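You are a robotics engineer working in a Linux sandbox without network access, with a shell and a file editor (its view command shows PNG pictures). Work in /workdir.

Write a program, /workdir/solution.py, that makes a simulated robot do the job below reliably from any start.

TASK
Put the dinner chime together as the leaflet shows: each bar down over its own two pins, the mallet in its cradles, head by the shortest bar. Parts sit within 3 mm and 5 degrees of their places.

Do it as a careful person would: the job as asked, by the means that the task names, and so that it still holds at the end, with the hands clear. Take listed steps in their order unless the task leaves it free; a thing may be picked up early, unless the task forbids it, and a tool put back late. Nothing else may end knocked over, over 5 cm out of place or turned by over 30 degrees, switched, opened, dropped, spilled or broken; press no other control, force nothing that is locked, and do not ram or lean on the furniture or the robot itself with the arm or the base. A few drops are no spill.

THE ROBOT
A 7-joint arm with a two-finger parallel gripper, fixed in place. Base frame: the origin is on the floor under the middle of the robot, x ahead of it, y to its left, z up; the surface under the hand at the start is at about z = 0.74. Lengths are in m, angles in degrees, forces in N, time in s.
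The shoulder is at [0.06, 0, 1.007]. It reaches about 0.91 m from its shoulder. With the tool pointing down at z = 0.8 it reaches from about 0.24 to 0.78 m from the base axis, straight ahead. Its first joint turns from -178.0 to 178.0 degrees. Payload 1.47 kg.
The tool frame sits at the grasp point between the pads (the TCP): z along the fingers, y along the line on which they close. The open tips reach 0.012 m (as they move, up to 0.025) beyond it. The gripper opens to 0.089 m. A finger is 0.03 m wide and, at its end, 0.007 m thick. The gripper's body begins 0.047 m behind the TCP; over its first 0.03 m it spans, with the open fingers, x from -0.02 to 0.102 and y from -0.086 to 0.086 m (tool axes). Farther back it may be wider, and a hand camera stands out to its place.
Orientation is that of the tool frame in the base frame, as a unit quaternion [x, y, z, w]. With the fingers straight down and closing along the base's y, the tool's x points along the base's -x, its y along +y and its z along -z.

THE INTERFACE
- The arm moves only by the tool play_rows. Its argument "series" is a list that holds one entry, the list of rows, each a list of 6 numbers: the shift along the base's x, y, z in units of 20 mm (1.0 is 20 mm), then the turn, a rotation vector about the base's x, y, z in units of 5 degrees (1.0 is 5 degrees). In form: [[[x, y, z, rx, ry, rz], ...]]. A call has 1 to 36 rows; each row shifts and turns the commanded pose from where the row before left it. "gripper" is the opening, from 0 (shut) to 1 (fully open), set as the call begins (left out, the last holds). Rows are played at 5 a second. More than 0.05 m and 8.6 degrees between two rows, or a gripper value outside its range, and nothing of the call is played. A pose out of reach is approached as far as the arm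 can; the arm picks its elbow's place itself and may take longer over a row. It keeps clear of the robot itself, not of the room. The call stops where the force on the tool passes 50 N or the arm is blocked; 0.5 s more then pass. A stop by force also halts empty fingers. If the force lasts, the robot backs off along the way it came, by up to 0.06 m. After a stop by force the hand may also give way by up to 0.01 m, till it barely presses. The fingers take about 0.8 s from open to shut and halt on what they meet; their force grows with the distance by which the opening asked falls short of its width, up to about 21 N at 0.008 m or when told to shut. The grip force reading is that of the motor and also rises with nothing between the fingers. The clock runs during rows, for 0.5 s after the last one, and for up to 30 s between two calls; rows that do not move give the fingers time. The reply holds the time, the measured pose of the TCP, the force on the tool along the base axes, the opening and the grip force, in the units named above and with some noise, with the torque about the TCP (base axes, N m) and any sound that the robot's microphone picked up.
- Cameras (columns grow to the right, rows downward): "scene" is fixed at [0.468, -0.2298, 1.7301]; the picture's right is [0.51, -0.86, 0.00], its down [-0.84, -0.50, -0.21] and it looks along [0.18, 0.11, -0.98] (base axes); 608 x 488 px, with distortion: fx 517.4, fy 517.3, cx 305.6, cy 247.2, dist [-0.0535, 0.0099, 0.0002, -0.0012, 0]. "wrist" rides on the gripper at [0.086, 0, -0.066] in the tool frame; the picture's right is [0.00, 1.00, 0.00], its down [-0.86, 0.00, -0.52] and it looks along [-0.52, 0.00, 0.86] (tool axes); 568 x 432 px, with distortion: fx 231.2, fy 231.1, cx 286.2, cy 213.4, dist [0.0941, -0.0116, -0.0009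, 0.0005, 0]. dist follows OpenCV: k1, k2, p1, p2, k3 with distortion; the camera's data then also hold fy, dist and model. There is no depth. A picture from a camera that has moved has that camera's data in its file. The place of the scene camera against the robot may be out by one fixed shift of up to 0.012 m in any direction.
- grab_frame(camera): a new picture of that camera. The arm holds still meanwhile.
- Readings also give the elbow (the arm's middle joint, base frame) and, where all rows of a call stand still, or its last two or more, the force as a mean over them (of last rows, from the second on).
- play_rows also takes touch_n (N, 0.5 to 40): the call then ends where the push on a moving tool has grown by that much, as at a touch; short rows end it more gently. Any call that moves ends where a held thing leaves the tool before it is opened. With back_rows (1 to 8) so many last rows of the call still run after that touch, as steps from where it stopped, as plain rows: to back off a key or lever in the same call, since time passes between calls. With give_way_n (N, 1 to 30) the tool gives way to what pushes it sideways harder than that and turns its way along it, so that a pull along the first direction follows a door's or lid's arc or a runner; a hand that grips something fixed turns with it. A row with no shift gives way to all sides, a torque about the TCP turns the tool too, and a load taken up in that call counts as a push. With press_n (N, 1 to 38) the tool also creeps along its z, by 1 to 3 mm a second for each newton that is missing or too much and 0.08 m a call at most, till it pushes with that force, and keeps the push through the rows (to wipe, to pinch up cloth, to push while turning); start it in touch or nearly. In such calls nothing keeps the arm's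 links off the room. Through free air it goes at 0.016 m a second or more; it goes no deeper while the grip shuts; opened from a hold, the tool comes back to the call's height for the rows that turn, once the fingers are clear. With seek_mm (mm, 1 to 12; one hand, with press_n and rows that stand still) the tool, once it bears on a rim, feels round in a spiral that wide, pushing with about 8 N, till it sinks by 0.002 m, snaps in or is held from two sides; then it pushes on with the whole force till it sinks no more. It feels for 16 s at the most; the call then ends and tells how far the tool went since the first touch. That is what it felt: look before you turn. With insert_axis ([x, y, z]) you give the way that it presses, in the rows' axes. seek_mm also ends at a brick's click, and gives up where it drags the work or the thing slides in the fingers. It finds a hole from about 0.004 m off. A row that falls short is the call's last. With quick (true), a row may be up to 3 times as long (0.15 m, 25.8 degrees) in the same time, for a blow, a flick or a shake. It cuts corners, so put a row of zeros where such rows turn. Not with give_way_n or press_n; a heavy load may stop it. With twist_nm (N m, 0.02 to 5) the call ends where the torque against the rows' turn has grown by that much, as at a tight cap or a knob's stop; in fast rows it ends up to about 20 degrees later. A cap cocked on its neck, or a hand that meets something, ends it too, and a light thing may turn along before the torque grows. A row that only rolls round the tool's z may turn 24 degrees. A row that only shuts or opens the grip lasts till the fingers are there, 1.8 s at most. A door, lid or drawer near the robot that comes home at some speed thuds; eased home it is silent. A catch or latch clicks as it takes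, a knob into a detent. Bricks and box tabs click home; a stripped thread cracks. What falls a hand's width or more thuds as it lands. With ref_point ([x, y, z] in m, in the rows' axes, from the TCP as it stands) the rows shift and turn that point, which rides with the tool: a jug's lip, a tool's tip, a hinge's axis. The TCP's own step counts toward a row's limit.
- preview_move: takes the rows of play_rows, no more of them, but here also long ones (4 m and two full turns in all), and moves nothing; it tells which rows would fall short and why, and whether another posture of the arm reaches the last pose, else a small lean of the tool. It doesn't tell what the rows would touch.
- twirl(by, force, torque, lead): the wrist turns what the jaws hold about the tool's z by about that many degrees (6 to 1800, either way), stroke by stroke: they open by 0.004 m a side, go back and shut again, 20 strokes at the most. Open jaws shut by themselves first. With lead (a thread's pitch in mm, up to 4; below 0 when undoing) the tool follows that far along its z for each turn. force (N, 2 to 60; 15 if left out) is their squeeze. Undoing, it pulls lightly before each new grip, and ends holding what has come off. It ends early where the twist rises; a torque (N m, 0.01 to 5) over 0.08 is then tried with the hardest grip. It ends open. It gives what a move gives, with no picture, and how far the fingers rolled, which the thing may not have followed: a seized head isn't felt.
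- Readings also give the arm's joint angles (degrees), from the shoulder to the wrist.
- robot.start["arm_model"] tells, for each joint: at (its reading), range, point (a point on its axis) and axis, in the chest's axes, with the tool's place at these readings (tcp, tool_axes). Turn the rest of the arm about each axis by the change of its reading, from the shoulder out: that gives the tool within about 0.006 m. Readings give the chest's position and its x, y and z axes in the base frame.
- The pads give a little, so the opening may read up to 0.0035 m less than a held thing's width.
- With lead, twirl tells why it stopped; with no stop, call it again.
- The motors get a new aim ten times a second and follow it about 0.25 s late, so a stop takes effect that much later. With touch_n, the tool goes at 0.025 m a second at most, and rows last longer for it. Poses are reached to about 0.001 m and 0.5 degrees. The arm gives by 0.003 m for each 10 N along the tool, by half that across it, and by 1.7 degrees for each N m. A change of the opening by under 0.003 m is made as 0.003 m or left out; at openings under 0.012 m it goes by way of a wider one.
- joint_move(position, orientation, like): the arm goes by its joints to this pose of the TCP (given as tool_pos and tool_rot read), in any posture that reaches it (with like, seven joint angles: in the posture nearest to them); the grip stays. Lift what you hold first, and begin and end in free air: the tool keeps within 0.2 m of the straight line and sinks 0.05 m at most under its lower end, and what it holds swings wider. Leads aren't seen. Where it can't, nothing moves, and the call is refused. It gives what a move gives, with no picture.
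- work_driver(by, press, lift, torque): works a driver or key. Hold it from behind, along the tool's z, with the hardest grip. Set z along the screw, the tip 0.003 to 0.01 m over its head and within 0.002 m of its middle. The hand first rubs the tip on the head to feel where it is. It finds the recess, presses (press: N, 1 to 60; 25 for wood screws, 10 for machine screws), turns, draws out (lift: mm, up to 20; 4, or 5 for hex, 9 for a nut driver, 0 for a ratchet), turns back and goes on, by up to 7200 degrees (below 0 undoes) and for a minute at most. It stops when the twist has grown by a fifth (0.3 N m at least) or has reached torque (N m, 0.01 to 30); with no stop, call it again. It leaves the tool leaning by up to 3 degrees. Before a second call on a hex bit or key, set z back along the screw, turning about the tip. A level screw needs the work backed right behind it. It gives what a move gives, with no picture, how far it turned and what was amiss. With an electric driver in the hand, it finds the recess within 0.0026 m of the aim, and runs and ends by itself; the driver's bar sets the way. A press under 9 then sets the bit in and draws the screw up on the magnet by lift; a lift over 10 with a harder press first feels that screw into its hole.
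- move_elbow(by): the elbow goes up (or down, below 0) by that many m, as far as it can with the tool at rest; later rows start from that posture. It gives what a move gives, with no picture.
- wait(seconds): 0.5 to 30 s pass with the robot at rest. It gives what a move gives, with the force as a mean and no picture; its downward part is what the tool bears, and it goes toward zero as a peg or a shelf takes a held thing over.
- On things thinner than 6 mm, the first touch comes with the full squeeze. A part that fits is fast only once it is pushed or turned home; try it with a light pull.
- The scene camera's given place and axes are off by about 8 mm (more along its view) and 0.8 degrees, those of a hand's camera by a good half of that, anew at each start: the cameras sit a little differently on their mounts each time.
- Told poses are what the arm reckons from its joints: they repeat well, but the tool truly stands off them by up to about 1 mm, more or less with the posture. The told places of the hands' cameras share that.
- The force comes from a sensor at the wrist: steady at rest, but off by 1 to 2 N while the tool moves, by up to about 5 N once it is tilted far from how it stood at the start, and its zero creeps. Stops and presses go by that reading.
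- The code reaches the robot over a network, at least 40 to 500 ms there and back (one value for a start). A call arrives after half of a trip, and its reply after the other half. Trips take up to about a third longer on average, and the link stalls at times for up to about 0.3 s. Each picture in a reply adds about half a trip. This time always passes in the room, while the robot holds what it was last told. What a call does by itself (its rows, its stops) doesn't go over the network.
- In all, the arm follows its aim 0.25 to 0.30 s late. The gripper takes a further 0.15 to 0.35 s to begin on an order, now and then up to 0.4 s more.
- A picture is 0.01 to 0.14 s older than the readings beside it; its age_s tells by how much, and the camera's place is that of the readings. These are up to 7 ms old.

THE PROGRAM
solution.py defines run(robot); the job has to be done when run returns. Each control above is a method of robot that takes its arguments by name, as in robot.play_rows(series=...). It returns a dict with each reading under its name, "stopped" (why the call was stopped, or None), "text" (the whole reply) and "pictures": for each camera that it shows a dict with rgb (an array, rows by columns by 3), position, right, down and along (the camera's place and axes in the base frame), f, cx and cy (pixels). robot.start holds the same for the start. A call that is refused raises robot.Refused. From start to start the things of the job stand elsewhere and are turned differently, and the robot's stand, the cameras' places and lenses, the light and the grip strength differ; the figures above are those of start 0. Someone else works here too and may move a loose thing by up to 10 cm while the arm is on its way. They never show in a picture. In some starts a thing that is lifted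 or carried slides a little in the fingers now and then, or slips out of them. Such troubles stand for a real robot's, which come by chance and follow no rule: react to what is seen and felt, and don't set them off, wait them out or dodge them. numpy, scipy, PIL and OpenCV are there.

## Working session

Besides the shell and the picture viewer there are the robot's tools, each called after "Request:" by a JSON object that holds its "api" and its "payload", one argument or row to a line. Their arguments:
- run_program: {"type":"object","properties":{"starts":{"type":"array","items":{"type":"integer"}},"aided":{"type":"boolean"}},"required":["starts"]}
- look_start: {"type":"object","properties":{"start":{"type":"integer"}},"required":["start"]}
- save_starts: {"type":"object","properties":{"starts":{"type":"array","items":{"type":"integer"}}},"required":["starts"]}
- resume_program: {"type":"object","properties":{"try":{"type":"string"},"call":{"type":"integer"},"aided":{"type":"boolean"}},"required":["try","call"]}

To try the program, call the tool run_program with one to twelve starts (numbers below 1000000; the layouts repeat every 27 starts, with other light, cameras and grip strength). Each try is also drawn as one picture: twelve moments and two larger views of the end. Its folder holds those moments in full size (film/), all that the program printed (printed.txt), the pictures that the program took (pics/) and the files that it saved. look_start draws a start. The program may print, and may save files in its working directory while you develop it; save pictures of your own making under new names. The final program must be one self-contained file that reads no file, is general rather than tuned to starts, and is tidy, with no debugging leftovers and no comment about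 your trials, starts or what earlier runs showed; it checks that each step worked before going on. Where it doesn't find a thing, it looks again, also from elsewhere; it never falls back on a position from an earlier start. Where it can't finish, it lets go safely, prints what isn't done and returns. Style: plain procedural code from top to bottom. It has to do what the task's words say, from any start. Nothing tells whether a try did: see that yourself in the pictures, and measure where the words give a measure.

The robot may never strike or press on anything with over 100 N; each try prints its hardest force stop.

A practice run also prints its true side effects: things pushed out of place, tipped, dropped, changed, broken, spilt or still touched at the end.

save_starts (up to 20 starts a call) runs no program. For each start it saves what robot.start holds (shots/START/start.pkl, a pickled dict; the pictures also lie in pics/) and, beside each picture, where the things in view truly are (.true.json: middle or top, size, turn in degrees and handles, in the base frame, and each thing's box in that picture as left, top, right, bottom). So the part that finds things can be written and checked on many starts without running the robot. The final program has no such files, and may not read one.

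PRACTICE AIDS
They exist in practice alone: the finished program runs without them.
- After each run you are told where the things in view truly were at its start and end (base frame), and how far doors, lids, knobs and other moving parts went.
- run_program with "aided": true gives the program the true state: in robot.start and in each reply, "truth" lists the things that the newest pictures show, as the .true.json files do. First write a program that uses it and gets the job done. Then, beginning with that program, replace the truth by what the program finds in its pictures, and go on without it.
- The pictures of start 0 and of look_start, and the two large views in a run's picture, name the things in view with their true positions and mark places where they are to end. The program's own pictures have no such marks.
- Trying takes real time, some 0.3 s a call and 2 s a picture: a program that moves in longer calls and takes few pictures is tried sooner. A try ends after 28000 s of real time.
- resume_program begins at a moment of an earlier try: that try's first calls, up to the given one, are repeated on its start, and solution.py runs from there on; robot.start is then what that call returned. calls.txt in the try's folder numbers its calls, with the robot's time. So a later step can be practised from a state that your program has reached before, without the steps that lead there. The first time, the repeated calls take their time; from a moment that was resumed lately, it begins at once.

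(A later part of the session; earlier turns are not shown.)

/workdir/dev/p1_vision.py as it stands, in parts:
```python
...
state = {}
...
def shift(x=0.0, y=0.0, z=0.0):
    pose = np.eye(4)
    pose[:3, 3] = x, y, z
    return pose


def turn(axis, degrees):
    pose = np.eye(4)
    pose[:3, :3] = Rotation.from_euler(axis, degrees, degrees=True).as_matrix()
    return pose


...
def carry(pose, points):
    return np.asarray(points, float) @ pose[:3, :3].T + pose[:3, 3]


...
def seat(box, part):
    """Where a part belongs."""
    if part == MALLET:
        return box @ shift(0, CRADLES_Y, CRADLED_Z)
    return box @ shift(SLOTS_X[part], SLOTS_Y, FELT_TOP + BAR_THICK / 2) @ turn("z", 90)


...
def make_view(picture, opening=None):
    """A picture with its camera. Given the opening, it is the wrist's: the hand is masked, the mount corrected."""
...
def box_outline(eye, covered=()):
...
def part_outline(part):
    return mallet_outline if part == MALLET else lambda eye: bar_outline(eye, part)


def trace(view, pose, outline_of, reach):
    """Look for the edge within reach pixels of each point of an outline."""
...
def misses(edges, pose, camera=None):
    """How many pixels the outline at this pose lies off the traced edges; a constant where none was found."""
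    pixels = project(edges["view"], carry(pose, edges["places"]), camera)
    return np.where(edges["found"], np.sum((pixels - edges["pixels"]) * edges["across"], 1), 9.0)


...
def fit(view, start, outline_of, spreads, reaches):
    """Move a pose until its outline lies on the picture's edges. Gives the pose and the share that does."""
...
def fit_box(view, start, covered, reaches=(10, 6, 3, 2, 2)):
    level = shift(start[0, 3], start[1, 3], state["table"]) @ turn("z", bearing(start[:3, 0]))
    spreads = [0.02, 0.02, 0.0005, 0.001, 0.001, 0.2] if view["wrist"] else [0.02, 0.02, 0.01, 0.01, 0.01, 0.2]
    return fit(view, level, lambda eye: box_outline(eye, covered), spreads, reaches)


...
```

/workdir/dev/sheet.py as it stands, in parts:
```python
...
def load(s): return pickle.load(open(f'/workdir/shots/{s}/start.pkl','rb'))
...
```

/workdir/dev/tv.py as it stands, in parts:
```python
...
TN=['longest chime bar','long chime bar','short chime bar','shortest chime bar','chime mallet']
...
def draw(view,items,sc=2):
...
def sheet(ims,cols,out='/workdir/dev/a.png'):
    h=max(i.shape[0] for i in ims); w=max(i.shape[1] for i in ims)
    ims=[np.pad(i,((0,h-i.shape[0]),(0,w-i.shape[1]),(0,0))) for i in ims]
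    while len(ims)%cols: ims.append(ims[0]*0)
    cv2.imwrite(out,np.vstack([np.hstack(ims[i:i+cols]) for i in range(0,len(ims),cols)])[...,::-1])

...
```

```bash
cd /workdir; cut -c1-220 runs/006_start0/printed.txt | sed -n '400,440p;1017,1075p;1311,1345p;1605,1640p' 
```

```text
  place = False  (0.9s)
>> put_back (4)
    #154 t237 rows5 {} <0.6258 -0.1828 0.8540 | 88.6 16.7 -0.0> F [-0.33, -0.35, -0.77] op 0.0099 J [-65, 53, 60, 86, -30, 69, -92] 
    #155 t245 rows34 {} <0.4377 -0.3874 0.8603 | -101.4 11.3 -0.1> F [-0.27, -0.21, 0.15] op 0.0099 J [-61, 18, 20, 115, -23, 44, 74] 
    #156 t250 rows23 {'touch_n': 3} <0.4361 -0.3883 0.7701 | -100.9 11.3 -0.1> F [-0.1, -0.4, 0.3] op 0.0099 J [-59, 28, 16, 117, -32, 34, 82] ["stopped in row 21: the force on the tool changed by as much as was asked; t
stopped: stopped in row 21: the force on the tool changed by as much as was asked; the commanded pose now lies on the row's line, as far along as the tool got
    #157 t252 rows3 {'gripper': 0.2} <0.4361 -0.3881 0.7698 | -100.9 11.3 -0.1> F [-0.09, -0.25, 0.43] op 0.018 J [-59, 28, 16, 117, -32, 33, 82] 
    #158 t254 rows6 {} <0.4362 -0.3877 0.8098 | -101.0 11.1 -0.2> F [-0.24, -0.06, 0.51] op 0.018 J [-60, 24, 18, 116, -27, 38, 78] 
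  put_back = None  (0.2s)
  fit_part = False  (1.9s)
>> fit_part (4, 1)
    #159 t255 rows5 {} <0.4356 -0.3878 0.8512 | -101.0 11.1 -0.2> F [-0.15, -0.03, 0.54] op 0.018 J [-61, 19, 19, 116, -23, 43, 74] 
    #160 t257 rows5 {'gripper': 1.0} <0.4445 -0.3431 0.8596 | -100.9 24.9 -0.0> F [-0.06, 0.18, 0.89] op 0.0884 J [-50, 12, 16, 124, -42, 41, 98] 
    #161 picture wrist
      TRUTH chime mallet ([0.439, -0.373, 0.75], 79.0, 9)
  find_parts = {4:<0.4386 -0.3753 0.7510 | 79.0 -4.9 -0.0>}  (0.3s)
  off_seat = (0.3450, 0.0526)  (0.0s)
>> pick (4, <0.4386 -0.3753 0.7510 | 79.0 -4.9 -0.0>, 1)
  plan_grip = (<0.4385 -0.3754 0.7710 | -101.0 20.1 0.0>, 0.0300, <-0.0070 0.0000 0.0187 | -180.0 -25.0 0.0>)  (0.1s)
    #162 t259 rows4 {'gripper': np.float64(0.34)} <0.4379 -0.3751 0.8525 | -101.1 19.7 -0.1> F [-0.08, -0.17, 0.62] op 0.0299 J [-55, 16, 15, 120, -35, 40, 87] 
    #163 t262 rows9 {'touch_n': 4} <0.4384 -0.3744 0.8208 | -101.2 20.1 0.2> F [0.0, 0.06, 0.81] op 0.0299 J [-56, 20, 16, 121, -40, 36, 92] 
    #164 picture wrist
  refit = <0.4383 -0.3755 0.7486 | 79.0 -5.8 -0.0>  (0.0s)
  plan_grip = (<0.4382 -0.3759 0.7686 | -101.0 19.2 0.0>, 0.0300, <-0.0070 0.0000 0.0187 | -180.0 -25.0 0.0>)  (0.1s)
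    #165 t264 rows7 {'touch_n': 4} <0.4384 -0.3761 0.7990 | -101.1 19.5 0.2> F [-0.05, 0.03, 0.73] op 0.0299 J [-55, 23, 14, 121, -42, 34, 94] 
    #166 t267 rows9 {'touch_n': 4} <0.4387 -0.3764 0.7686 | -100.7 19.1 -0.3> F [-0.21, 0.03, 0.93] op 0.0299 J [-54, 27, 12, 120, -45, 31, 96] 
    #167 picture wrist
  refit = <0.4387 -0.3744 0.7515 | 79.0 -4.5 -0.0>  (0.0s)
    #168 t269 rows3 {'gripper': 0.0} <0.4386 -0.3763 0.7689 | -100.7 19.1 -0.3> F [-0.11, -0.01, 1.18] op 0.0099 J [-54, 27, 12, 120, -45, 31, 96] 
    #169 t271 rows5 {} <0.4387 -0.3767 0.7931 | -100.7 19.1 -0.3> F [-0.11, 0.08, 0.48] op 0.0099 J [-54, 24, 14, 120, -42, 34, 93] 
    #170 picture wrist
      TRUTH chime mallet ([0.439, -0.373, 0.774], 79.0, 9)
  measure_in_hand = True (-0.0087, -0.0001, 0.0144) tip -22.6 <0.4393 -0.3733 0.7767 | 79.3 -3.5 -0.0> (0.0s)
  pick = True  (0.3s)
>> place (4)
  off_seat = (0.3429, 0.0257)  (0.0s)
    #171 t274 rows7 {} <0.4390 -0.3765 0.8606 | -100.7 19.1 -0.3> F [-0.05, -0.02, 0.45] op 0.0099 J [-56, 15, 16, 120, -33, 41, 85] 
    #172 t281 rows34 {} <0.6269 -0.1938 0.8537 | 88.4 22.3 -0.3> F [-0.33, -0.24, -1.05] op 0.0099 J [-67, 58, 63, 81, -29, 73, -95] 
    #173 picture wrist
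      TRUTH chime mallet ([0.627, -0.196, 0.833], -92.0, 9)
  measure_in_hand = True (-0.0091, 0.0002, 0.0138) tip -18.4 <0.6271 -0.1970 0.8375 | -91.8 3.9 -0.1> (0.0s)
  fit_part = False  (2.4s)
    #389 t630 rows3 {} <0.5187 -0.3005 0.8515 | -177.3 18.8 0.2> F [-0.43, 0.03, -0.26] op 0.018 J [-74, 91, 107, 81, -93, 125, -175] 
    #390 t638 rows36 {'gripper': 1.0} <0.6893 -0.1913 0.8790 | -16.8 25.0 -0.3> F [-0.52, 0.87, 0.41] op 0.0884 J [-74, 95, 104, 100, -109, 86, 41] 
    #391 picture wrist
      TRUTH chime mallet ([0.545, -0.298, 0.773], 3.0, 20)
  update_box = True <0.7178 -0.1992 0.7389 | -91.4 -0.0 0.0> (0.0s)
  refit = <0.7397 -0.1289 0.7945 | -2.5 -0.1 -0.1>  (0.0s)
  off_seat = (0.0026, 0.0012)  (0.0s)
the longest bar is 2.6 mm beside and 1.2 mm over its place
  refit = <0.7388 -0.1757 0.7949 | -1.2 0.6 0.3>  (0.0s)
  off_seat = (0.0012, 0.0019)  (0.0s)
the long bar is 1.2 mm beside and 1.9 mm over its place
  refit = <0.7368 -0.2217 0.7951 | -1.4 1.1 -0.2>  (0.0s)
  off_seat = (0.0010, 0.0024)  (0.0s)
the short bar is 1.0 mm beside and 2.4 mm over its place
  refit = <0.7353 -0.2686 0.7944 | -1.4 -0.1 -0.2>  (0.0s)
  off_seat = (0.0008, 0.0011)  (0.0s)
the shortest bar is 0.8 mm beside and 1.1 mm over its place
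>> fit_part (0, 0)
    #392 t640 rows5 {'gripper': 1.0} <0.7100 -0.1295 0.8591 | -1.6 24.9 -0.4> F [-0.52, 0.98, 0.27] op 0.0884 J [-69, 97, 103, 99, -108, 82, 30] 
    #393 picture wrist
  update_box = True <0.7178 -0.1988 0.7393 | -91.4 -0.0 0.1> (0.0s)
  find_parts = {0:<0.7397 -0.1295 0.7948 | 178.6 0.2 -0.5>, 3:<0.7354 -0.2684 0.7946 | -1.6 0.1 0.6>}  (0.3s)
  off_seat = (0.0008, 0.0011)  (0.0s)
    #394 picture wrist
  refit = <0.7394 -0.1295 0.7949 | -1.4 -0.5 0.1>  (0.0s)
  off_seat = (0.0008, 0.0015)  (0.0s)
the longest bar is 0.8 mm beside and 1.5 mm over its place
  fit_part = True  (0.4s)
>> fit_part (4, 0)
    #395 t645 rows11 {'gripper': 1.0} <0.5108 -0.3016 0.8589 | 3.0 24.8 -0.3> F [-0.82, 0.85, 0.1] op 0.0884 J [-112, 97, 100, 122, -94, 78, 5] 
    #396 picture wrist
  find_parts = {4:<0.5415 -0.2988 0.7788 | 3.1 -17.0 0.2>}  (0.3s)
  off_seat = (0.2078, 0.0357)  (0.0s)
>> pick (4, <0.5415 -0.2988 0.7788 | 3.1 -17.0 0.2>, 0)
  plan_grip = (<0.5208 -0.3000 0.7932 | 3.1 42.0 0.2>, 0.0300, <0.0057 -0.0000 0.0246 | 0.0 25.0 0.0>)  (0.0s)
    #397 t647 rows5 {'gripper': np.float64(0.34)} <0.5206 -0.3007 0.8518 | 3.0 41.6 0.1> F [-0.62, 1.22, 0.12] op 0.0296 J [-122, 99, 90, 128, -99, 54, 3] 
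    #398 t649 rows4 {'touch_n': 4} <0.5206 -0.3000 0.8436 | 3.0 42.2 -0.1> F [-0.57, 1.29, 0.21] op 0.0296 J [-122, 98, 88, 128, -100, 52, 3] 
    #399 picture wrist
  refit = <0.5415 -0.2986 0.7760 | 3.1 -19.1 0.2>  (0.0s)
  plan_grip = (<0.5204 -0.2998 0.7897 | 3.1 44.1 0.2>, 0.0300, <0.0057 -0.0000 0.0246 | 0.0 25.0 0.0>)  (0.0s)
    #400 t651 rows7 {'touch_n': 4} <0.5203 -0.2999 0.8194 | 3.5 43.9 0.2> F [-0.65, 1.29, 0.11] op 0.0296 J [-123, 97, 83, 127, -101, 45, 2] 
    #401 t654 rows8 {'touch_n': 4} <0.5201 -0.3000 0.7894 | 3.1 44.4 0.3> F [-0.52, 1.44, 0.15] op 0.0296 J [-123, 99, 79, 126, -105, 42, 3] 
    #402 picture wrist
  refit = <0.5417 -0.2989 0.7737 | 3.0 -19.3 0.2>  (0.0s)
    #403 t656 rows3 {'gripper': 0.0} <0.5201 -0.3000 0.7894 | 3.1 44.4 0.3> F [-0.49, 1.43, 0.19] op 0.0099 J [-123, 98, 79, 126, -105, 42, 3] 
    #404 t658 rows5 {} <0.5202 -0.3001 0.8142 | 3.1 44.4 0.3> F [-0.62, 1.39, 0.07] op 0.0 J [-123, 97, 82, 127, -102, 44, 3] ['stopped in row 5: the held thing left the tool; the commanded pose is now the measured one']
stopped: stopped in row 5: the held thing left the tool; the commanded pose is now the measured one
  pick = False  (0.2s)
  fit_part = False  (0.5s)
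>> fit_part (4, 1)
    #405 t659 rows5 {} <0.5202 -0.3004 0.8514 | 3.1 44.4 0.3> F [-0.6, 1.51, 0.05] op 0.0 J [-123, 94, 87, 128, -98, 46, 4] 
    #406 t661 rows6 {'gripper': 1.0} <0.5113 -0.3002 0.8594 | 2.9 24.8 -0.2> F [-0.7, 0.85, 0.02] op 0.0887 J [-114, 82, 93, 122, -84, 64, 6] 
    #407 picture wrist
      TRUTH chime mallet ([0.548, -0.299, 0.773], 3.0, 20)
  find_parts = {4:<0.5447 -0.2990 0.7794 | 2.4 -16.7 0.1>}  (0.3s)
  off_seat = (0.2055, 0.0348)  (0.0s)
>> pick (4, <0.5447 -0.2990 0.7794 | 2.4 -16.7 0.1>, 1)
  plan_grip = (<0.5337 -0.2995 0.7969 | 2.4 41.7 0.1>, 0.0300, <-0.0033 -0.0000 0.0204 | 0.0 25.0 0.0>)  (0.0s)
>> fit_part (4, 3)
    #497 t796 rows4 {} <0.5150 -0.2942 0.8512 | -0.1 49.5 0.0> F [-0.63, 1.54, 0.5] op 0.018 J [-114, 55, 65, 129, -94, 2, 21] 
    #498 t798 rows7 {'gripper': 1.0} <0.5167 -0.2945 0.8597 | 0.2 24.8 0.1> F [-0.53, 0.87, 0.29] op 0.0887 J [-111, 50, 78, 124, -60, 35, 1] 
    #499 picture wrist
      TRUTH chime mallet ([0.555, -0.294, 0.773], 0.0, 20)
  find_parts = {4:<0.5513 -0.2946 0.7791 | -0.4 -17.3 0.1>}  (0.3s)
  off_seat = (0.1959, 0.0356)  (0.0s)
>> pick (4, <0.5513 -0.2946 0.7791 | -0.4 -17.3 0.1>, 3)
  plan_grip = (<0.5305 -0.2945 0.7935 | -0.3 42.3 0.1>, 0.0300, <0.0057 -0.0000 0.0246 | 0.0 25.0 0.0>)  (0.0s)
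    #500 t800 rows5 {'gripper': np.float64(0.34)} <0.5306 -0.2932 0.8523 | -0.0 42.2 0.3> F [-0.57, 1.42, 0.55] op 0.0299 J [-111, 53, 69, 128, -76, 11, 9] 
    #501 t802 rows4 {'touch_n': 4} <0.5310 -0.2953 0.8441 | -0.5 42.3 0.3> F [-0.65, 1.39, 0.43] op 0.0299 J [-110, 53, 66, 128, -78, 10, 12] 
    #502 picture wrist
  refit = <0.5517 -0.2942 0.7763 | -0.5 -19.3 0.1>  (0.0s)
  plan_grip = (<0.5304 -0.2940 0.7899 | -0.4 44.3 0.1>, 0.0300, <0.0057 -0.0000 0.0246 | 0.0 25.0 0.0>)  (0.0s)
    #503 t805 rows7 {'touch_n': 4} <0.5302 -0.2934 0.8194 | -0.5 44.0 0.2> F [-0.82, 1.47, 0.41] op 0.0299 J [-105, 52, 58, 125, -90, 2, 22] 
    #504 t807 rows8 {'touch_n': 4} <0.5302 -0.2937 0.7906 | -0.6 44.3 -0.3> F [-0.61, 1.49, 0.33] op 0.0299 J [-103, 58, 56, 122, -105, 4, 32] 
    #505 picture wrist
  refit = <0.5514 -0.2944 0.7750 | -0.4 -19.0 0.1>  (0.0s)
    #506 t809 rows3 {'gripper': 0.0} <0.5302 -0.2937 0.7906 | -0.5 44.3 -0.3> F [-0.63, 1.5, 0.4] op 0.0099 J [-103, 58, 56, 122, -105, 4, 32] 
    #507 t811 rows5 {} <0.5302 -0.2938 0.8150 | -0.5 44.3 -0.3> F [-0.58, 1.49, 0.52] op 0.0 J [-104, 52, 57, 124, -94, 2, 26] ['stopped in row 5: the held thing left the tool; the commanded pose is now the measured one'
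stopped: stopped in row 5: the held thing left the tool; the commanded pose is now the measured one
  pick = False  (0.2s)
  fit_part = False  (0.5s)
>> fit_part (4, 4)
    #508 t812 rows5 {} <0.5302 -0.2939 0.8524 | -0.5 44.3 -0.3> F [-0.61, 1.42, 0.62] op 0.0 J [-110, 50, 65, 128, -79, 5, 13] 
    #509 t815 rows6 {'gripper': 1.0} <0.5218 -0.2942 0.8596 | -0.5 25.0 -0.1> F [-0.62, 0.99, 0.19] op 0.0887 J [-109, 48, 76, 124, -58, 34, 1] 
    #510 picture wrist
  update_box = True <0.7248 -0.1998 0.7392 | -91.4 0.0 -0.0> (0.0s)
  find_parts = {4:<0.5527 -0.2943 0.7806 | -0.5 -16.8 0.1>}  (0.3s)
  off_seat = (0.1987, 0.0336)  (0.0s)
>> pick (4, <0.5527 -0.2943 0.7806 | -0.5 -16.8 0.1>, 4)
  plan_grip = (<0.5416 -0.2943 0.7981 | -0.4 41.8 0.1>, 0.0300, <-0.0033 -0.0000 0.0204 | 0.0 25.0 0.0>)  (0.0s)
    #511 t817 rows5 {'gripper': np.float64(0.34)} <0.5409 -0.2939 0.8525 | -0.6 41.6 -0.2> F [-0.51, 1.49, 0.44] op 0.0299 J [-108, 51, 66, 127, -74, 10, 10] 
    #512 t818 rows3 {'touch_n': 4} <0.5421 -0.2949 0.8478 | -0.4 42.1 0.2> F [-0.58, 1.35, 0.32] op 0.0299 J [-107, 51, 65, 126, -75, 9, 11] 
    #513 picture wrist
>> fit_part (4, 0)
    #606 t958 rows11 {'gripper': 1.0} <0.5225 -0.2951 0.8595 | -0.4 25.0 0.2> F [-0.79, 0.8, 0.37] op 0.0887 J [-107, 42, 73, 125, -50, 29, -4] 
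    #607 picture wrist
  find_box = None  (0.6s)
  update_box = False <0.7178 -0.1991 0.7395 | -91.4 -0.0 0.0> (0.6s)
  find_parts = {4:<0.5529 -0.2955 0.7798 | -0.4 -17.4 0.1>}  (0.3s)
  off_seat = (0.1954, 0.0354)  (0.0s)
>> pick (4, <0.5529 -0.2955 0.7798 | -0.4 -17.4 0.1>, 0)
  plan_grip = (<0.5321 -0.2954 0.7941 | -0.4 42.4 0.1>, 0.0300, <0.0057 -0.0000 0.0246 | 0.0 25.0 0.0>)  (0.0s)
    #608 t961 rows5 {'gripper': np.float64(0.34)} <0.5323 -0.2949 0.8521 | 0.0 42.5 0.0> F [-0.57, 1.35, 0.41] op 0.0299 J [-107, 45, 63, 130, -63, 3, 1] 
    #609 t963 rows4 {'touch_n': 4} <0.5322 -0.2960 0.8441 | -0.6 42.6 -0.0> F [-0.49, 1.37, 0.22] op 0.0299 J [-104, 44, 60, 130, -64, 1, 3] 
    #610 picture wrist
  refit = <0.5532 -0.2954 0.7767 | -0.5 -19.4 0.1>  (0.0s)
  plan_grip = (<0.5319 -0.2953 0.7902 | -0.4 44.4 0.1>, 0.0300, <0.0057 -0.0000 0.0246 | 0.0 25.0 0.0>)  (0.0s)
    #611 t966 rows7 {'touch_n': 4} <0.5314 -0.2955 0.8202 | -0.5 43.8 0.2> F [-0.61, 1.44, 0.32] op 0.0299 J [-97, 43, 50, 129, -67, -7, 5] 
    #612 t968 rows8 {'touch_n': 4} <0.5324 -0.2960 0.7901 | -0.3 44.4 0.1> F [-0.52, 1.33, 0.23] op 0.0299 J [-85, 42, 36, 128, -64, -16, 4] 
    #613 picture wrist
  refit = <0.5528 -0.2956 0.7756 | -0.4 -19.0 0.1>  (0.0s)
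    #614 t970 rows3 {'gripper': 0.0} <0.5324 -0.2960 0.7903 | -0.3 44.4 0.1> F [-0.52, 1.36, 0.24] op 0.0099 J [-85, 42, 36, 128, -64, -16, 4] 
    #615 t972 rows5 {} <0.5316 -0.2955 0.8154 | -0.5 44.4 0.1> F [-0.5, 1.5, 0.3] op 0.0 J [-94, 42, 46, 128, -67, -10, 6] ['stopped in row 4: the held thing left the tool; the commanded pose is now the measured one']
stopped: stopped in row 4: the held thing left the tool; the commanded pose is now the measured one
  pick = False  (0.2s)
  fit_part = False  (1.1s)
>> fit_part (4, 1)
    #616 t973 rows5 {} <0.5317 -0.2954 0.8521 | -0.3 44.4 0.1> F [-0.51, 1.48, 0.3] op 0.0 J [-106, 44, 61, 130, -65, -1, 3] 
    #617 t975 rows6 {'gripper': 1.0} <0.5225 -0.2949 0.8596 | -0.4 25.3 0.1> F [-0.47, 0.86, 0.21] op 0.0887 J [-107, 43, 73, 125, -51, 29, -3] 
    #618 picture wrist
      TRUTH chime mallet ([0.558, -0.296, 0.774], 0.0, 20)
  update_box = True <0.7245 -0.1997 0.7392 | -91.4 -0.0 0.0> (0.0s)
  find_parts = {4:<0.5546 -0.2961 0.7792 | -0.1 -18.1 0.0>}  (0.3s)
  off_seat = (0.1987, 0.0362)  (0.0s)
>> pick (4, <0.5546 -0.2961 0.7792 | -0.1 -18.1 0.0>, 1)
  plan_grip = (<0.5431 -0.2961 0.7964 | -0.1 43.1 0.0>, 0.0300, <-0.0033 -0.0000 0.0204 | 0.0 25.0 0.0>)  (0.0s)
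    #619 t978 rows6 {'gripper': np.float64(0.34)} <0.5437 -0.2958 0.8517 | -0.3 43.2 0.2> F [-0.43, 1.47, 0.38] op 0.0304 J [-104, 46, 62, 128, -65, 3, 3] 
    #620 t979 rows4 {'touch_n': 4} <0.5425 -0.2963 0.8463 | 0.1 43.1 -0.1> F [-0.47, 1.29, 0.35] op 0.0304 J [-103, 46, 60, 128, -66, 2, 4] 
    #621 picture wrist
```

```bash
cd /workdir; cat >> dev/tv.py <<'E'
def ld(run,n,setstate=True):
    import glob
    d=glob.glob(f'/workdir/runs/{run:03d}_*')[0]
    r=pickle.load(open(f'{d}/v{n:03d}.pkl','rb')); pic=dict(r['pic'],rgb=cv2.imread(f'{d}/v{n:03d}.png')[...,::-1].copy())
    if setstate: state.update(r['state'])
    v=make_view(pic,state['opening'] if r['camera']=='wrist' else None)
    return v,{t['name']:t for t in r['truth'] or []}
def fm(v):
    if v is None: return 'None'
    a=Rotation.from_matrix(v[:3,:3]).as_euler('ZYX',degrees=True)
    return "<%.4f %.4f %.4f | %.1f %.1f %.1f>" % (*v[:3, 3], *a)
E
cat > dev/t9.py <<'E'
exec(open('/workdir/dev/tv.py').read())
ims=[]
for n in (115,118,121,124,133,137,161,164):
    v,T=ld(6,n)
    t=T[TN[4]]
    if n in(133,137): p=shift(t['centre'][0],t['centre'][1],0.7992)@turn('z',-91.4)
    elif n==124: p=shift(0.439,-0.370,0.7492+0.0245)@turn('z',79)@turn('y',-3)
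    else: p=shift(t['centre'][0],t['centre'][1],0.7492)@turn('z',79)@turn('y',-3)
    p,sh=fit(v,p,mallet_outline,[.005,.005,1e-5,1e-5,1e-5,.05],(6,3,2))
    e=trace(v,p,mallet_outline,3); m=misses(e,p); pl=e['places']; ok=np.abs(m)<2
    dist=np.linalg.norm(carry(p,pl)-v['camera'][:3,3],axis=1)
    head=(pl[:,0]>0.065)&ok; sh_=(pl[:,0]<0.062)&(pl[:,0]>-0.09)&ok
    print(n,fm(p),round(sh,2),'head px',np.round(-m[head].mean(),2) if head.any() else None,'shaft px',np.round(-m[sh_].mean(),2),'mm',np.round(-(m*dist/231*1000)[sh_].mean(),2),np.round(-(m[sh_][:len(m[sh_])//2*2].reshape(-1,2)).mean(1),1))
    ims.append(draw(v,[(p,mallet_outline)],2)[100:800,330:810])
sheet(ims,4)
E
python3 dev/t9.py; grep -n "#3[4-9][0-9] t" runs/006_start0/printed.txt | cut -c1-170 | grep -v touch | tail -22
```

```text
115 <0.4381 -0.3705 0.7492 | 78.7 -3.0 0.0> 0.93 head px 0.32 shaft px 0.02 mm 0.02 [-0.  -0.   0.1 -0.   0.1 -0.   0.   0.1]
118 <0.4389 -0.3703 0.7492 | 78.8 -3.0 0.0> 0.67 head px 0.63 shaft px 0.14 mm 0.11 [ 0.   0.1 -0.   0.   0.1  0.   0.1  0.1  0.4  0.3  0.1  0.1  0.1  0.2
  0.3  0.2]
121 <0.4392 -0.3709 0.7492 | 78.7 -3.0 0.0> 1.0 head px None shaft px 0.21 mm 0.12 [ 0.2  0.2  0.1  0.3  0.1  0.2  0.2  0.1 -0.   0.4  0.3  0.4  0.1  0.2]
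124 <0.4391 -0.3703 0.7737 | 78.6 -3.0 0.0> 0.88 head px None shaft px 0.26 mm 0.13 [ 0.2  0.3  0.5  0.3  0.4  0.5  1.1 -0.1 -0.6]
133 <0.6257 -0.1961 0.7992 | -91.6 0.0 -0.0> 0.98 head px None shaft px 0.37 mm 0.22 [ 0.4  0.5  0.5  0.2  0.2  0.6 -0.2  0.5  0.2  0.5  0.2]
137 <0.6259 -0.1966 0.7992 | -91.7 0.0 -0.0> 1.0 head px None shaft px 0.31 mm 0.18 [ 0.4  0.5  0.5 -0.1  0.2  0.6 -0.  -0.   0.2  0.5  0.2]
161 <0.4390 -0.3733 0.7492 | 78.9 -3.0 0.0> 0.82 head px 0.38 shaft px 0.11 mm 0.11 [ 0.1  0.1  0.1  0.1  0.2  0.3  0.2  0.1  0.2 -0.   0.1  0.  -0.   0.1
  0.   0.1]
164 <0.4385 -0.3738 0.7492 | 79.0 -3.0 -0.0> 0.68 head px 0.61 shaft px 0.18 mm 0.14 [-0.1  0.   0.   0.2  0.1  0.2  0.1  0.3  0.3  0.2  0.2  0.4  0.2  0.3
  0.1  0.2]
893:    #341 t554 rows3 {'gripper': 0.2} <0.4374 -0.3819 0.7698 | -101.5 12.2 0.1> F [-0.12, 0.2, 0.5] op 0.018 J [-57, 28, 15, 118, -33, 33, 84] 
894:    #342 t556 rows6 {} <0.4372 -0.3817 0.8095 | -101.5 12.2 0.1> F [-0.29, 0.22, 0.27] op 0.018 J [-58, 23, 16, 118, -28, 37, 80] 
898:    #343 t558 rows5 {} <0.4373 -0.3810 0.8507 | -101.5 12.2 0.1> F [-0.21, 0.22, 0.42] op 0.018 J [-59, 18, 18, 117, -24, 42, 76] 
899:    #344 t559 rows5 {'gripper': 1.0} <0.4447 -0.3470 0.8593 | -101.5 24.5 0.0> F [-0.2, 0.36, 0.62] op 0.0887 J [-50, 13, 15, 124, -41, 41, 97] 
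906:    #346 t562 rows4 {'gripper': np.float64(0.34)} <0.4339 -0.3985 0.8521 | -101.6 19.2 0.2> F [-0.05, 0.03, 0.63] op 0.0299 J [-55, 18, 14, 118, -33, 39, 84] 
916:    #352 t572 rows3 {'gripper': 0.0} <0.4348 -0.3956 0.7692 | -101.7 23.0 0.2> F [-0.29, 0.41, 1.12] op 0.0099 J [-50, 28, 8, 119, -50, 31, 101] 
917:    #353 t574 rows5 {} <0.4346 -0.3953 0.7939 | -101.7 23.0 0.2> F [-0.26, 0.41, 0.44] op 0.0099 J [-51, 24, 9, 120, -47, 33, 98] 
924:    #355 t576 rows7 {} <0.4348 -0.3960 0.8592 | -101.7 23.0 0.2> F [-0.37, 0.26, 0.4] op 0.0099 J [-52, 16, 12, 119, -38, 39, 89] 
925:    #356 t584 rows34 {} <0.6263 -0.1783 0.8557 | 88.6 25.2 0.6> F [-0.56, -0.03, -1.36] op 0.0099 J [-67, 60, 66, 81, -29, 75, -94] 
944:    #362 t591 rows5 {} <0.6268 -0.1767 0.8352 | 88.7 24.4 0.0> F [-0.53, 0.11, -1.26] op 0.0099 J [-67, 61, 64, 83, -30, 71, -94] 
957:    #366 t595 rows5 {} <0.6273 -0.1761 0.8354 | 88.8 23.3 0.0> F [-0.44, 0.12, -1.28] op 0.0099 J [-67, 60, 64, 83, -30, 71, -93] 
975:    #372 t602 rows6 {} <0.6269 -0.1772 0.8353 | 88.7 21.7 -0.1> F [-0.59, 0.14, -1.21] op 0.0099 J [-66, 59, 63, 84, -31, 70, -93] 
993:    #378 t608 rows5 {} <0.6273 -0.1763 0.8356 | 88.7 21.1 0.2> F [-0.53, 0.16, -1.24] op 0.0099 J [-66, 58, 62, 84, -31, 70, -93] 
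1011:    #384 t614 rows5 {} <0.6263 -0.1755 0.8515 | 88.7 20.4 0.3> F [-0.62, 0.15, -1.08] op 0.0099 J [-66, 56, 62, 84, -30, 71, -93] 
1014:    #387 t625 rows3 {'gripper': 0.2} <0.5196 -0.3000 0.8033 | -176.9 19.0 0.4> F [-0.34, -0.07, -0.32] op 0.018 J [-76, 87, 95, 83, -87, 115, -175] 
1015:    #388 t628 rows6 {} <0.5196 -0.3002 0.8428 | -177.3 18.8 0.4> F [-0.3, 0.08, -0.25] op 0.018 J [-74, 91, 105, 82, -92, 124, -175] 
1018:    #389 t630 rows3 {} <0.5187 -0.3005 0.8515 | -177.3 18.8 0.2> F [-0.43, 0.03, -0.26] op 0.018 J [-74, 91, 107, 81, -93, 125, -175] 
1019:    #390 t638 rows36 {'gripper': 1.0} <0.6893 -0.1913 0.8790 | -16.8 25.0 -0.3> F [-0.52, 0.87, 0.41] op 0.0884 J [-74, 95, 104, 100, -109, 86, 41] 
1036:    #392 t640 rows5 {'gripper': 1.0} <0.7100 -0.1295 0.8591 | -1.6 24.9 -0.4> F [-0.52, 0.98, 0.27] op 0.0884 J [-69, 97, 103, 99, -108, 82, 30] 
1047:    #395 t645 rows11 {'gripper': 1.0} <0.5108 -0.3016 0.8589 | 3.0 24.8 -0.3> F [-0.82, 0.85, 0.1] op 0.0884 J [-112, 97, 100, 122, -94, 78, 5] 
1053:    #397 t647 rows5 {'gripper': np.float64(0.34)} <0.5206 -0.3007 0.8518 | 3.0 41.6 0.1> F [-0.62, 1.22, 0.12] op 0.0296 J [-122, 99, 90, 128, -99, 54, 3] 
```

View /workdir/dev/a.png

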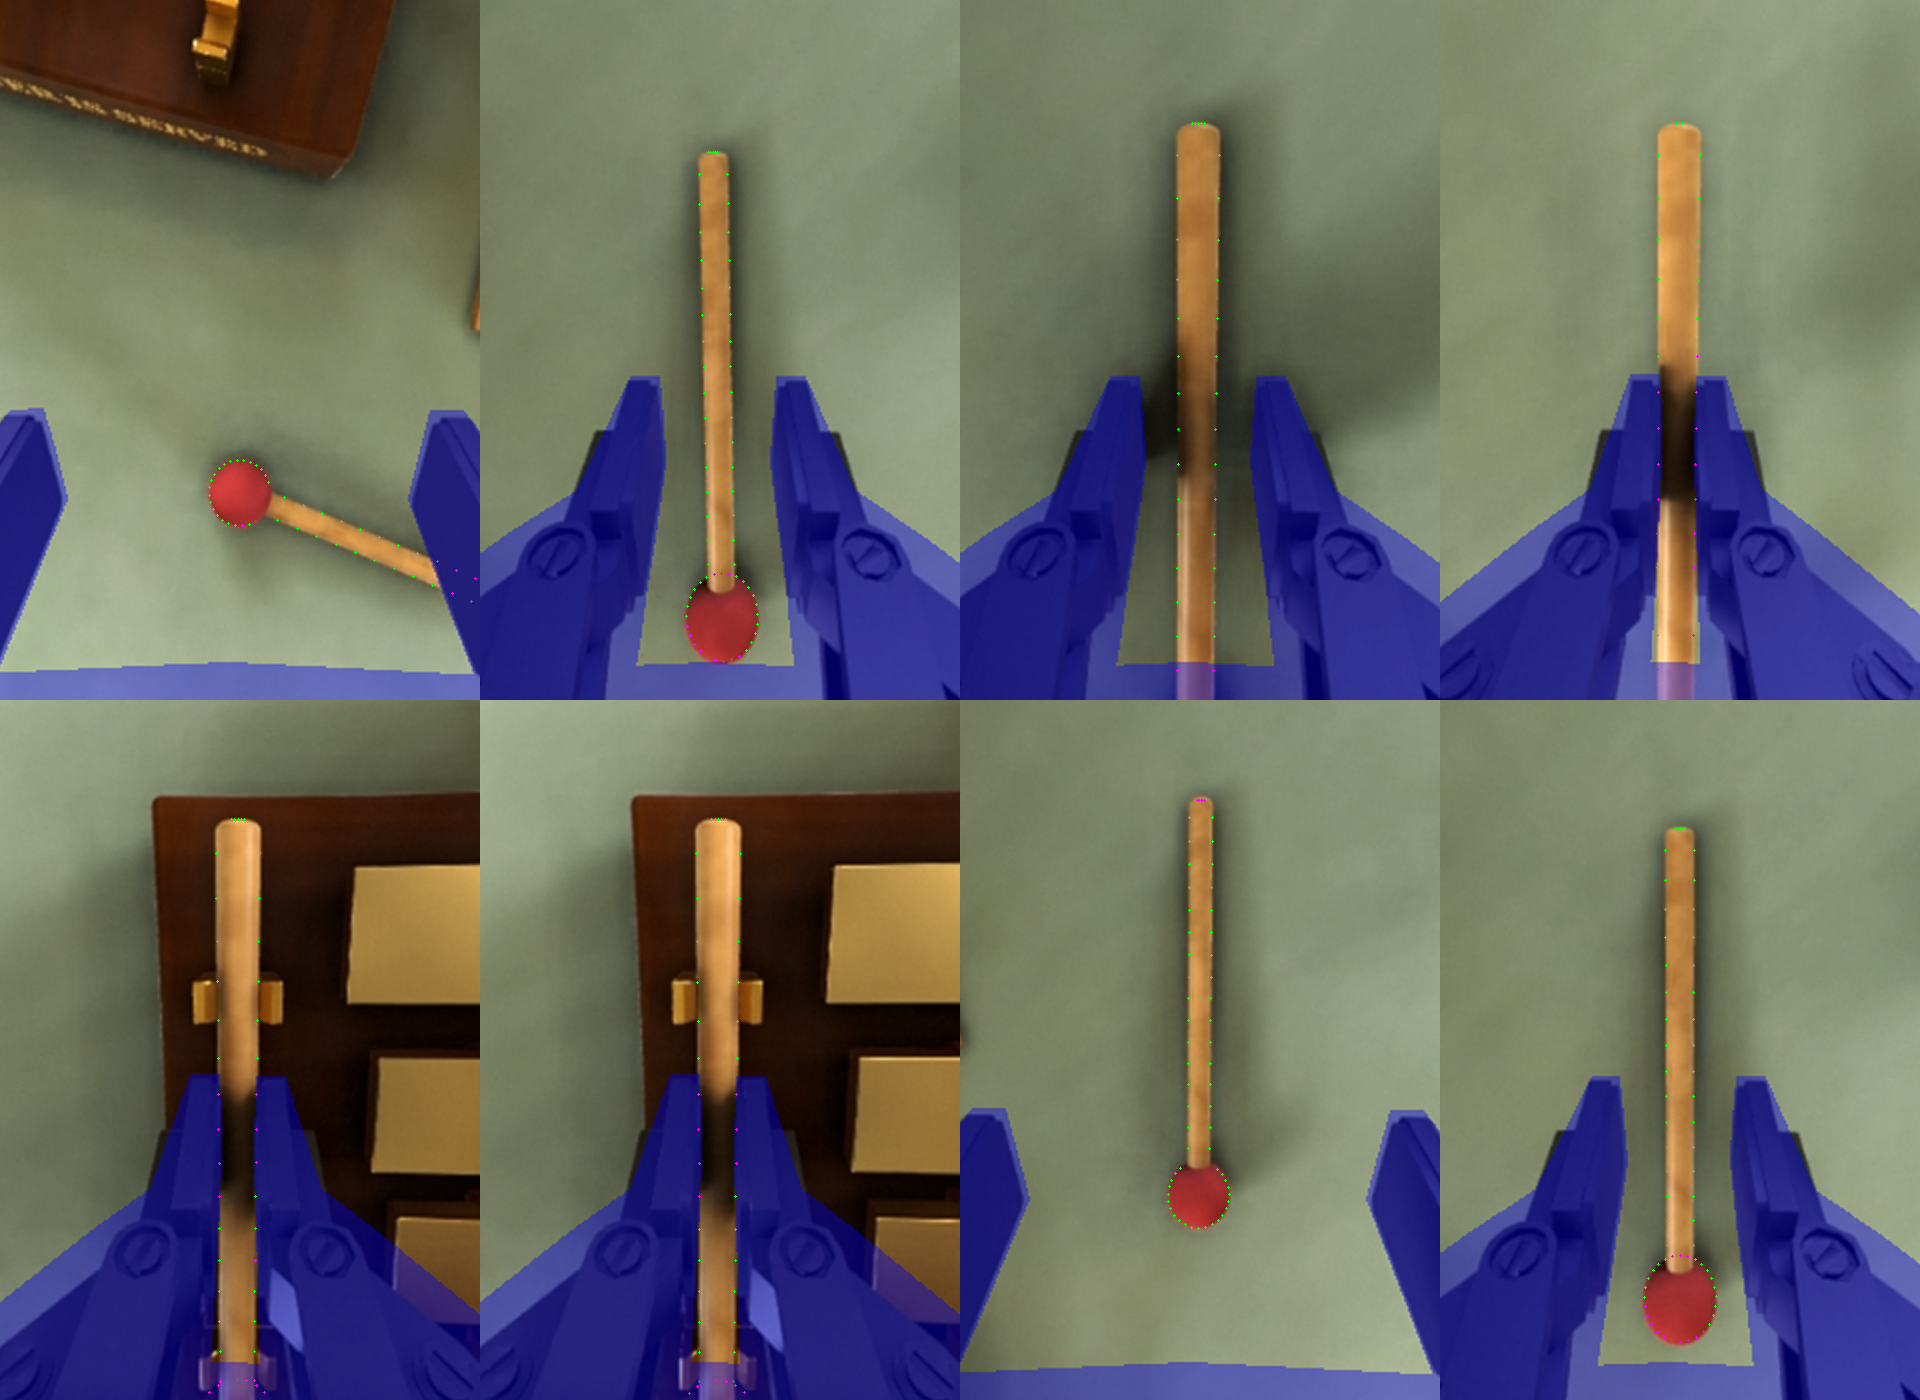

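```bash
cd /workdir; sed -n '1000,1014p' runs/006_start0/printed.txt | cut -c1-420
```

```text
    #381 picture wrist
  measure_in_hand = True (-0.0256, 0.0001, 0.0085) tip -20.2 <0.6259 -0.1967 0.8186 | -91.4 -0.2 0.2> (0.0s)
  update_box = True <0.7179 -0.1994 0.7392 | -91.4 0.0 -0.0> (0.0s)
  off_seat = (0.0005, 0.0196)  (0.0s)
    #382 t612 rows7 {'touch_n': 11} <0.6272 -0.1762 0.8205 | 88.8 20.6 0.1> F [-4.62, 0.5, 7.58] op 0.0099 J [-66, 59, 61, 85, -32, 68, -93] 
    #383 picture wrist
      TRUTH chime mallet ([0.627, -0.197, 0.8], -91.0, 9)
  measure_in_hand = True (-0.0258, -0.0002, 0.0090) tip -19.9 <0.6265 -0.1971 0.8030 | -91.4 0.7 0.0> (0.0s)
  update_box = True <0.7179 -0.1994 0.7392 | -91.4 0.0 -0.0> (0.0s)
  place = False  (1.2s)
>> put_back (4)
    #384 t614 rows5 {} <0.6263 -0.1755 0.8515 | 88.7 20.4 0.3> F [-0.62, 0.15, -1.08] op 0.0099 J [-66, 56, 62, 84, -30, 71, -93] 
    #385 t623 rows36 {'touch_n': 3} <0.5195 -0.2999 0.8032 | -176.8 18.9 0.4> F [-0.1, -0.1, 0.3] op 0.0099 J [-76, 88, 96, 84, -87, 115, -175] ['out of reach, approached as far as the arm can: row 36 (row 36: joint 7 at its end (1 is at the shoulder); short by 0.005 m and 3.0 degrees)']
    #386 t624 rows28 {'touch_n': 3} <0.5196 -0.3000 0.8033 | -176.9 19.0 0.4> F [-0.5, -0.1, -0.2] op 0.0099 J [-76, 87, 95, 83, -87, 115, -175] ['out of reach, approached as far as the arm can: row 1 (row 1: joint 7 at its end (1 is at the shoulder); short by 0.005 m and 3.0 degrees)']
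    #387 t625 rows3 {'gripper': 0.2} <0.5196 -0.3000 0.8033 | -176.9 19.0 0.4> F [-0.34, -0.07, -0.32] op 0.018 J [-76, 87, 95, 83, -87, 115, -175] 
```

```bash
cd /workdir; cat > dev/t10.py <<'E'
exec(open('/workdir/dev/tv.py').read())
ims=[]
for n in (510,607,391,848):
    v,T=ld(6,n)
    b,s=fit_box(v,state['box'],state['seated']); print(n,fm(b),s)
    ims.append(draw(v,[(b,lambda e:box_outline(e,state['seated']))]+[(fit(v,seat(b,p),part_outline(p),[0.005, 0.005, 0.004, 0.01, 0.05, 0.05],(7,4,3,2,2))[0],part_outline(p)) for p in range(4)],2)[:700,100:1000])
sheet(ims,2)
E
python3 dev/t10.py
```

```text
510 <0.7248 -0.1998 0.7392 | -91.4 0.0 -0.0> 0.7361111111111112
607 <0.7247 -0.1997 0.7392 | -91.4 0.0 -0.0> 0.6805555555555556
391 <0.7178 -0.1992 0.7389 | -91.4 -0.0 0.0> 0.9035714285714285
848 <0.7180 -0.1988 0.7388 | -91.4 -0.0 0.0> 0.8797909407665505
```

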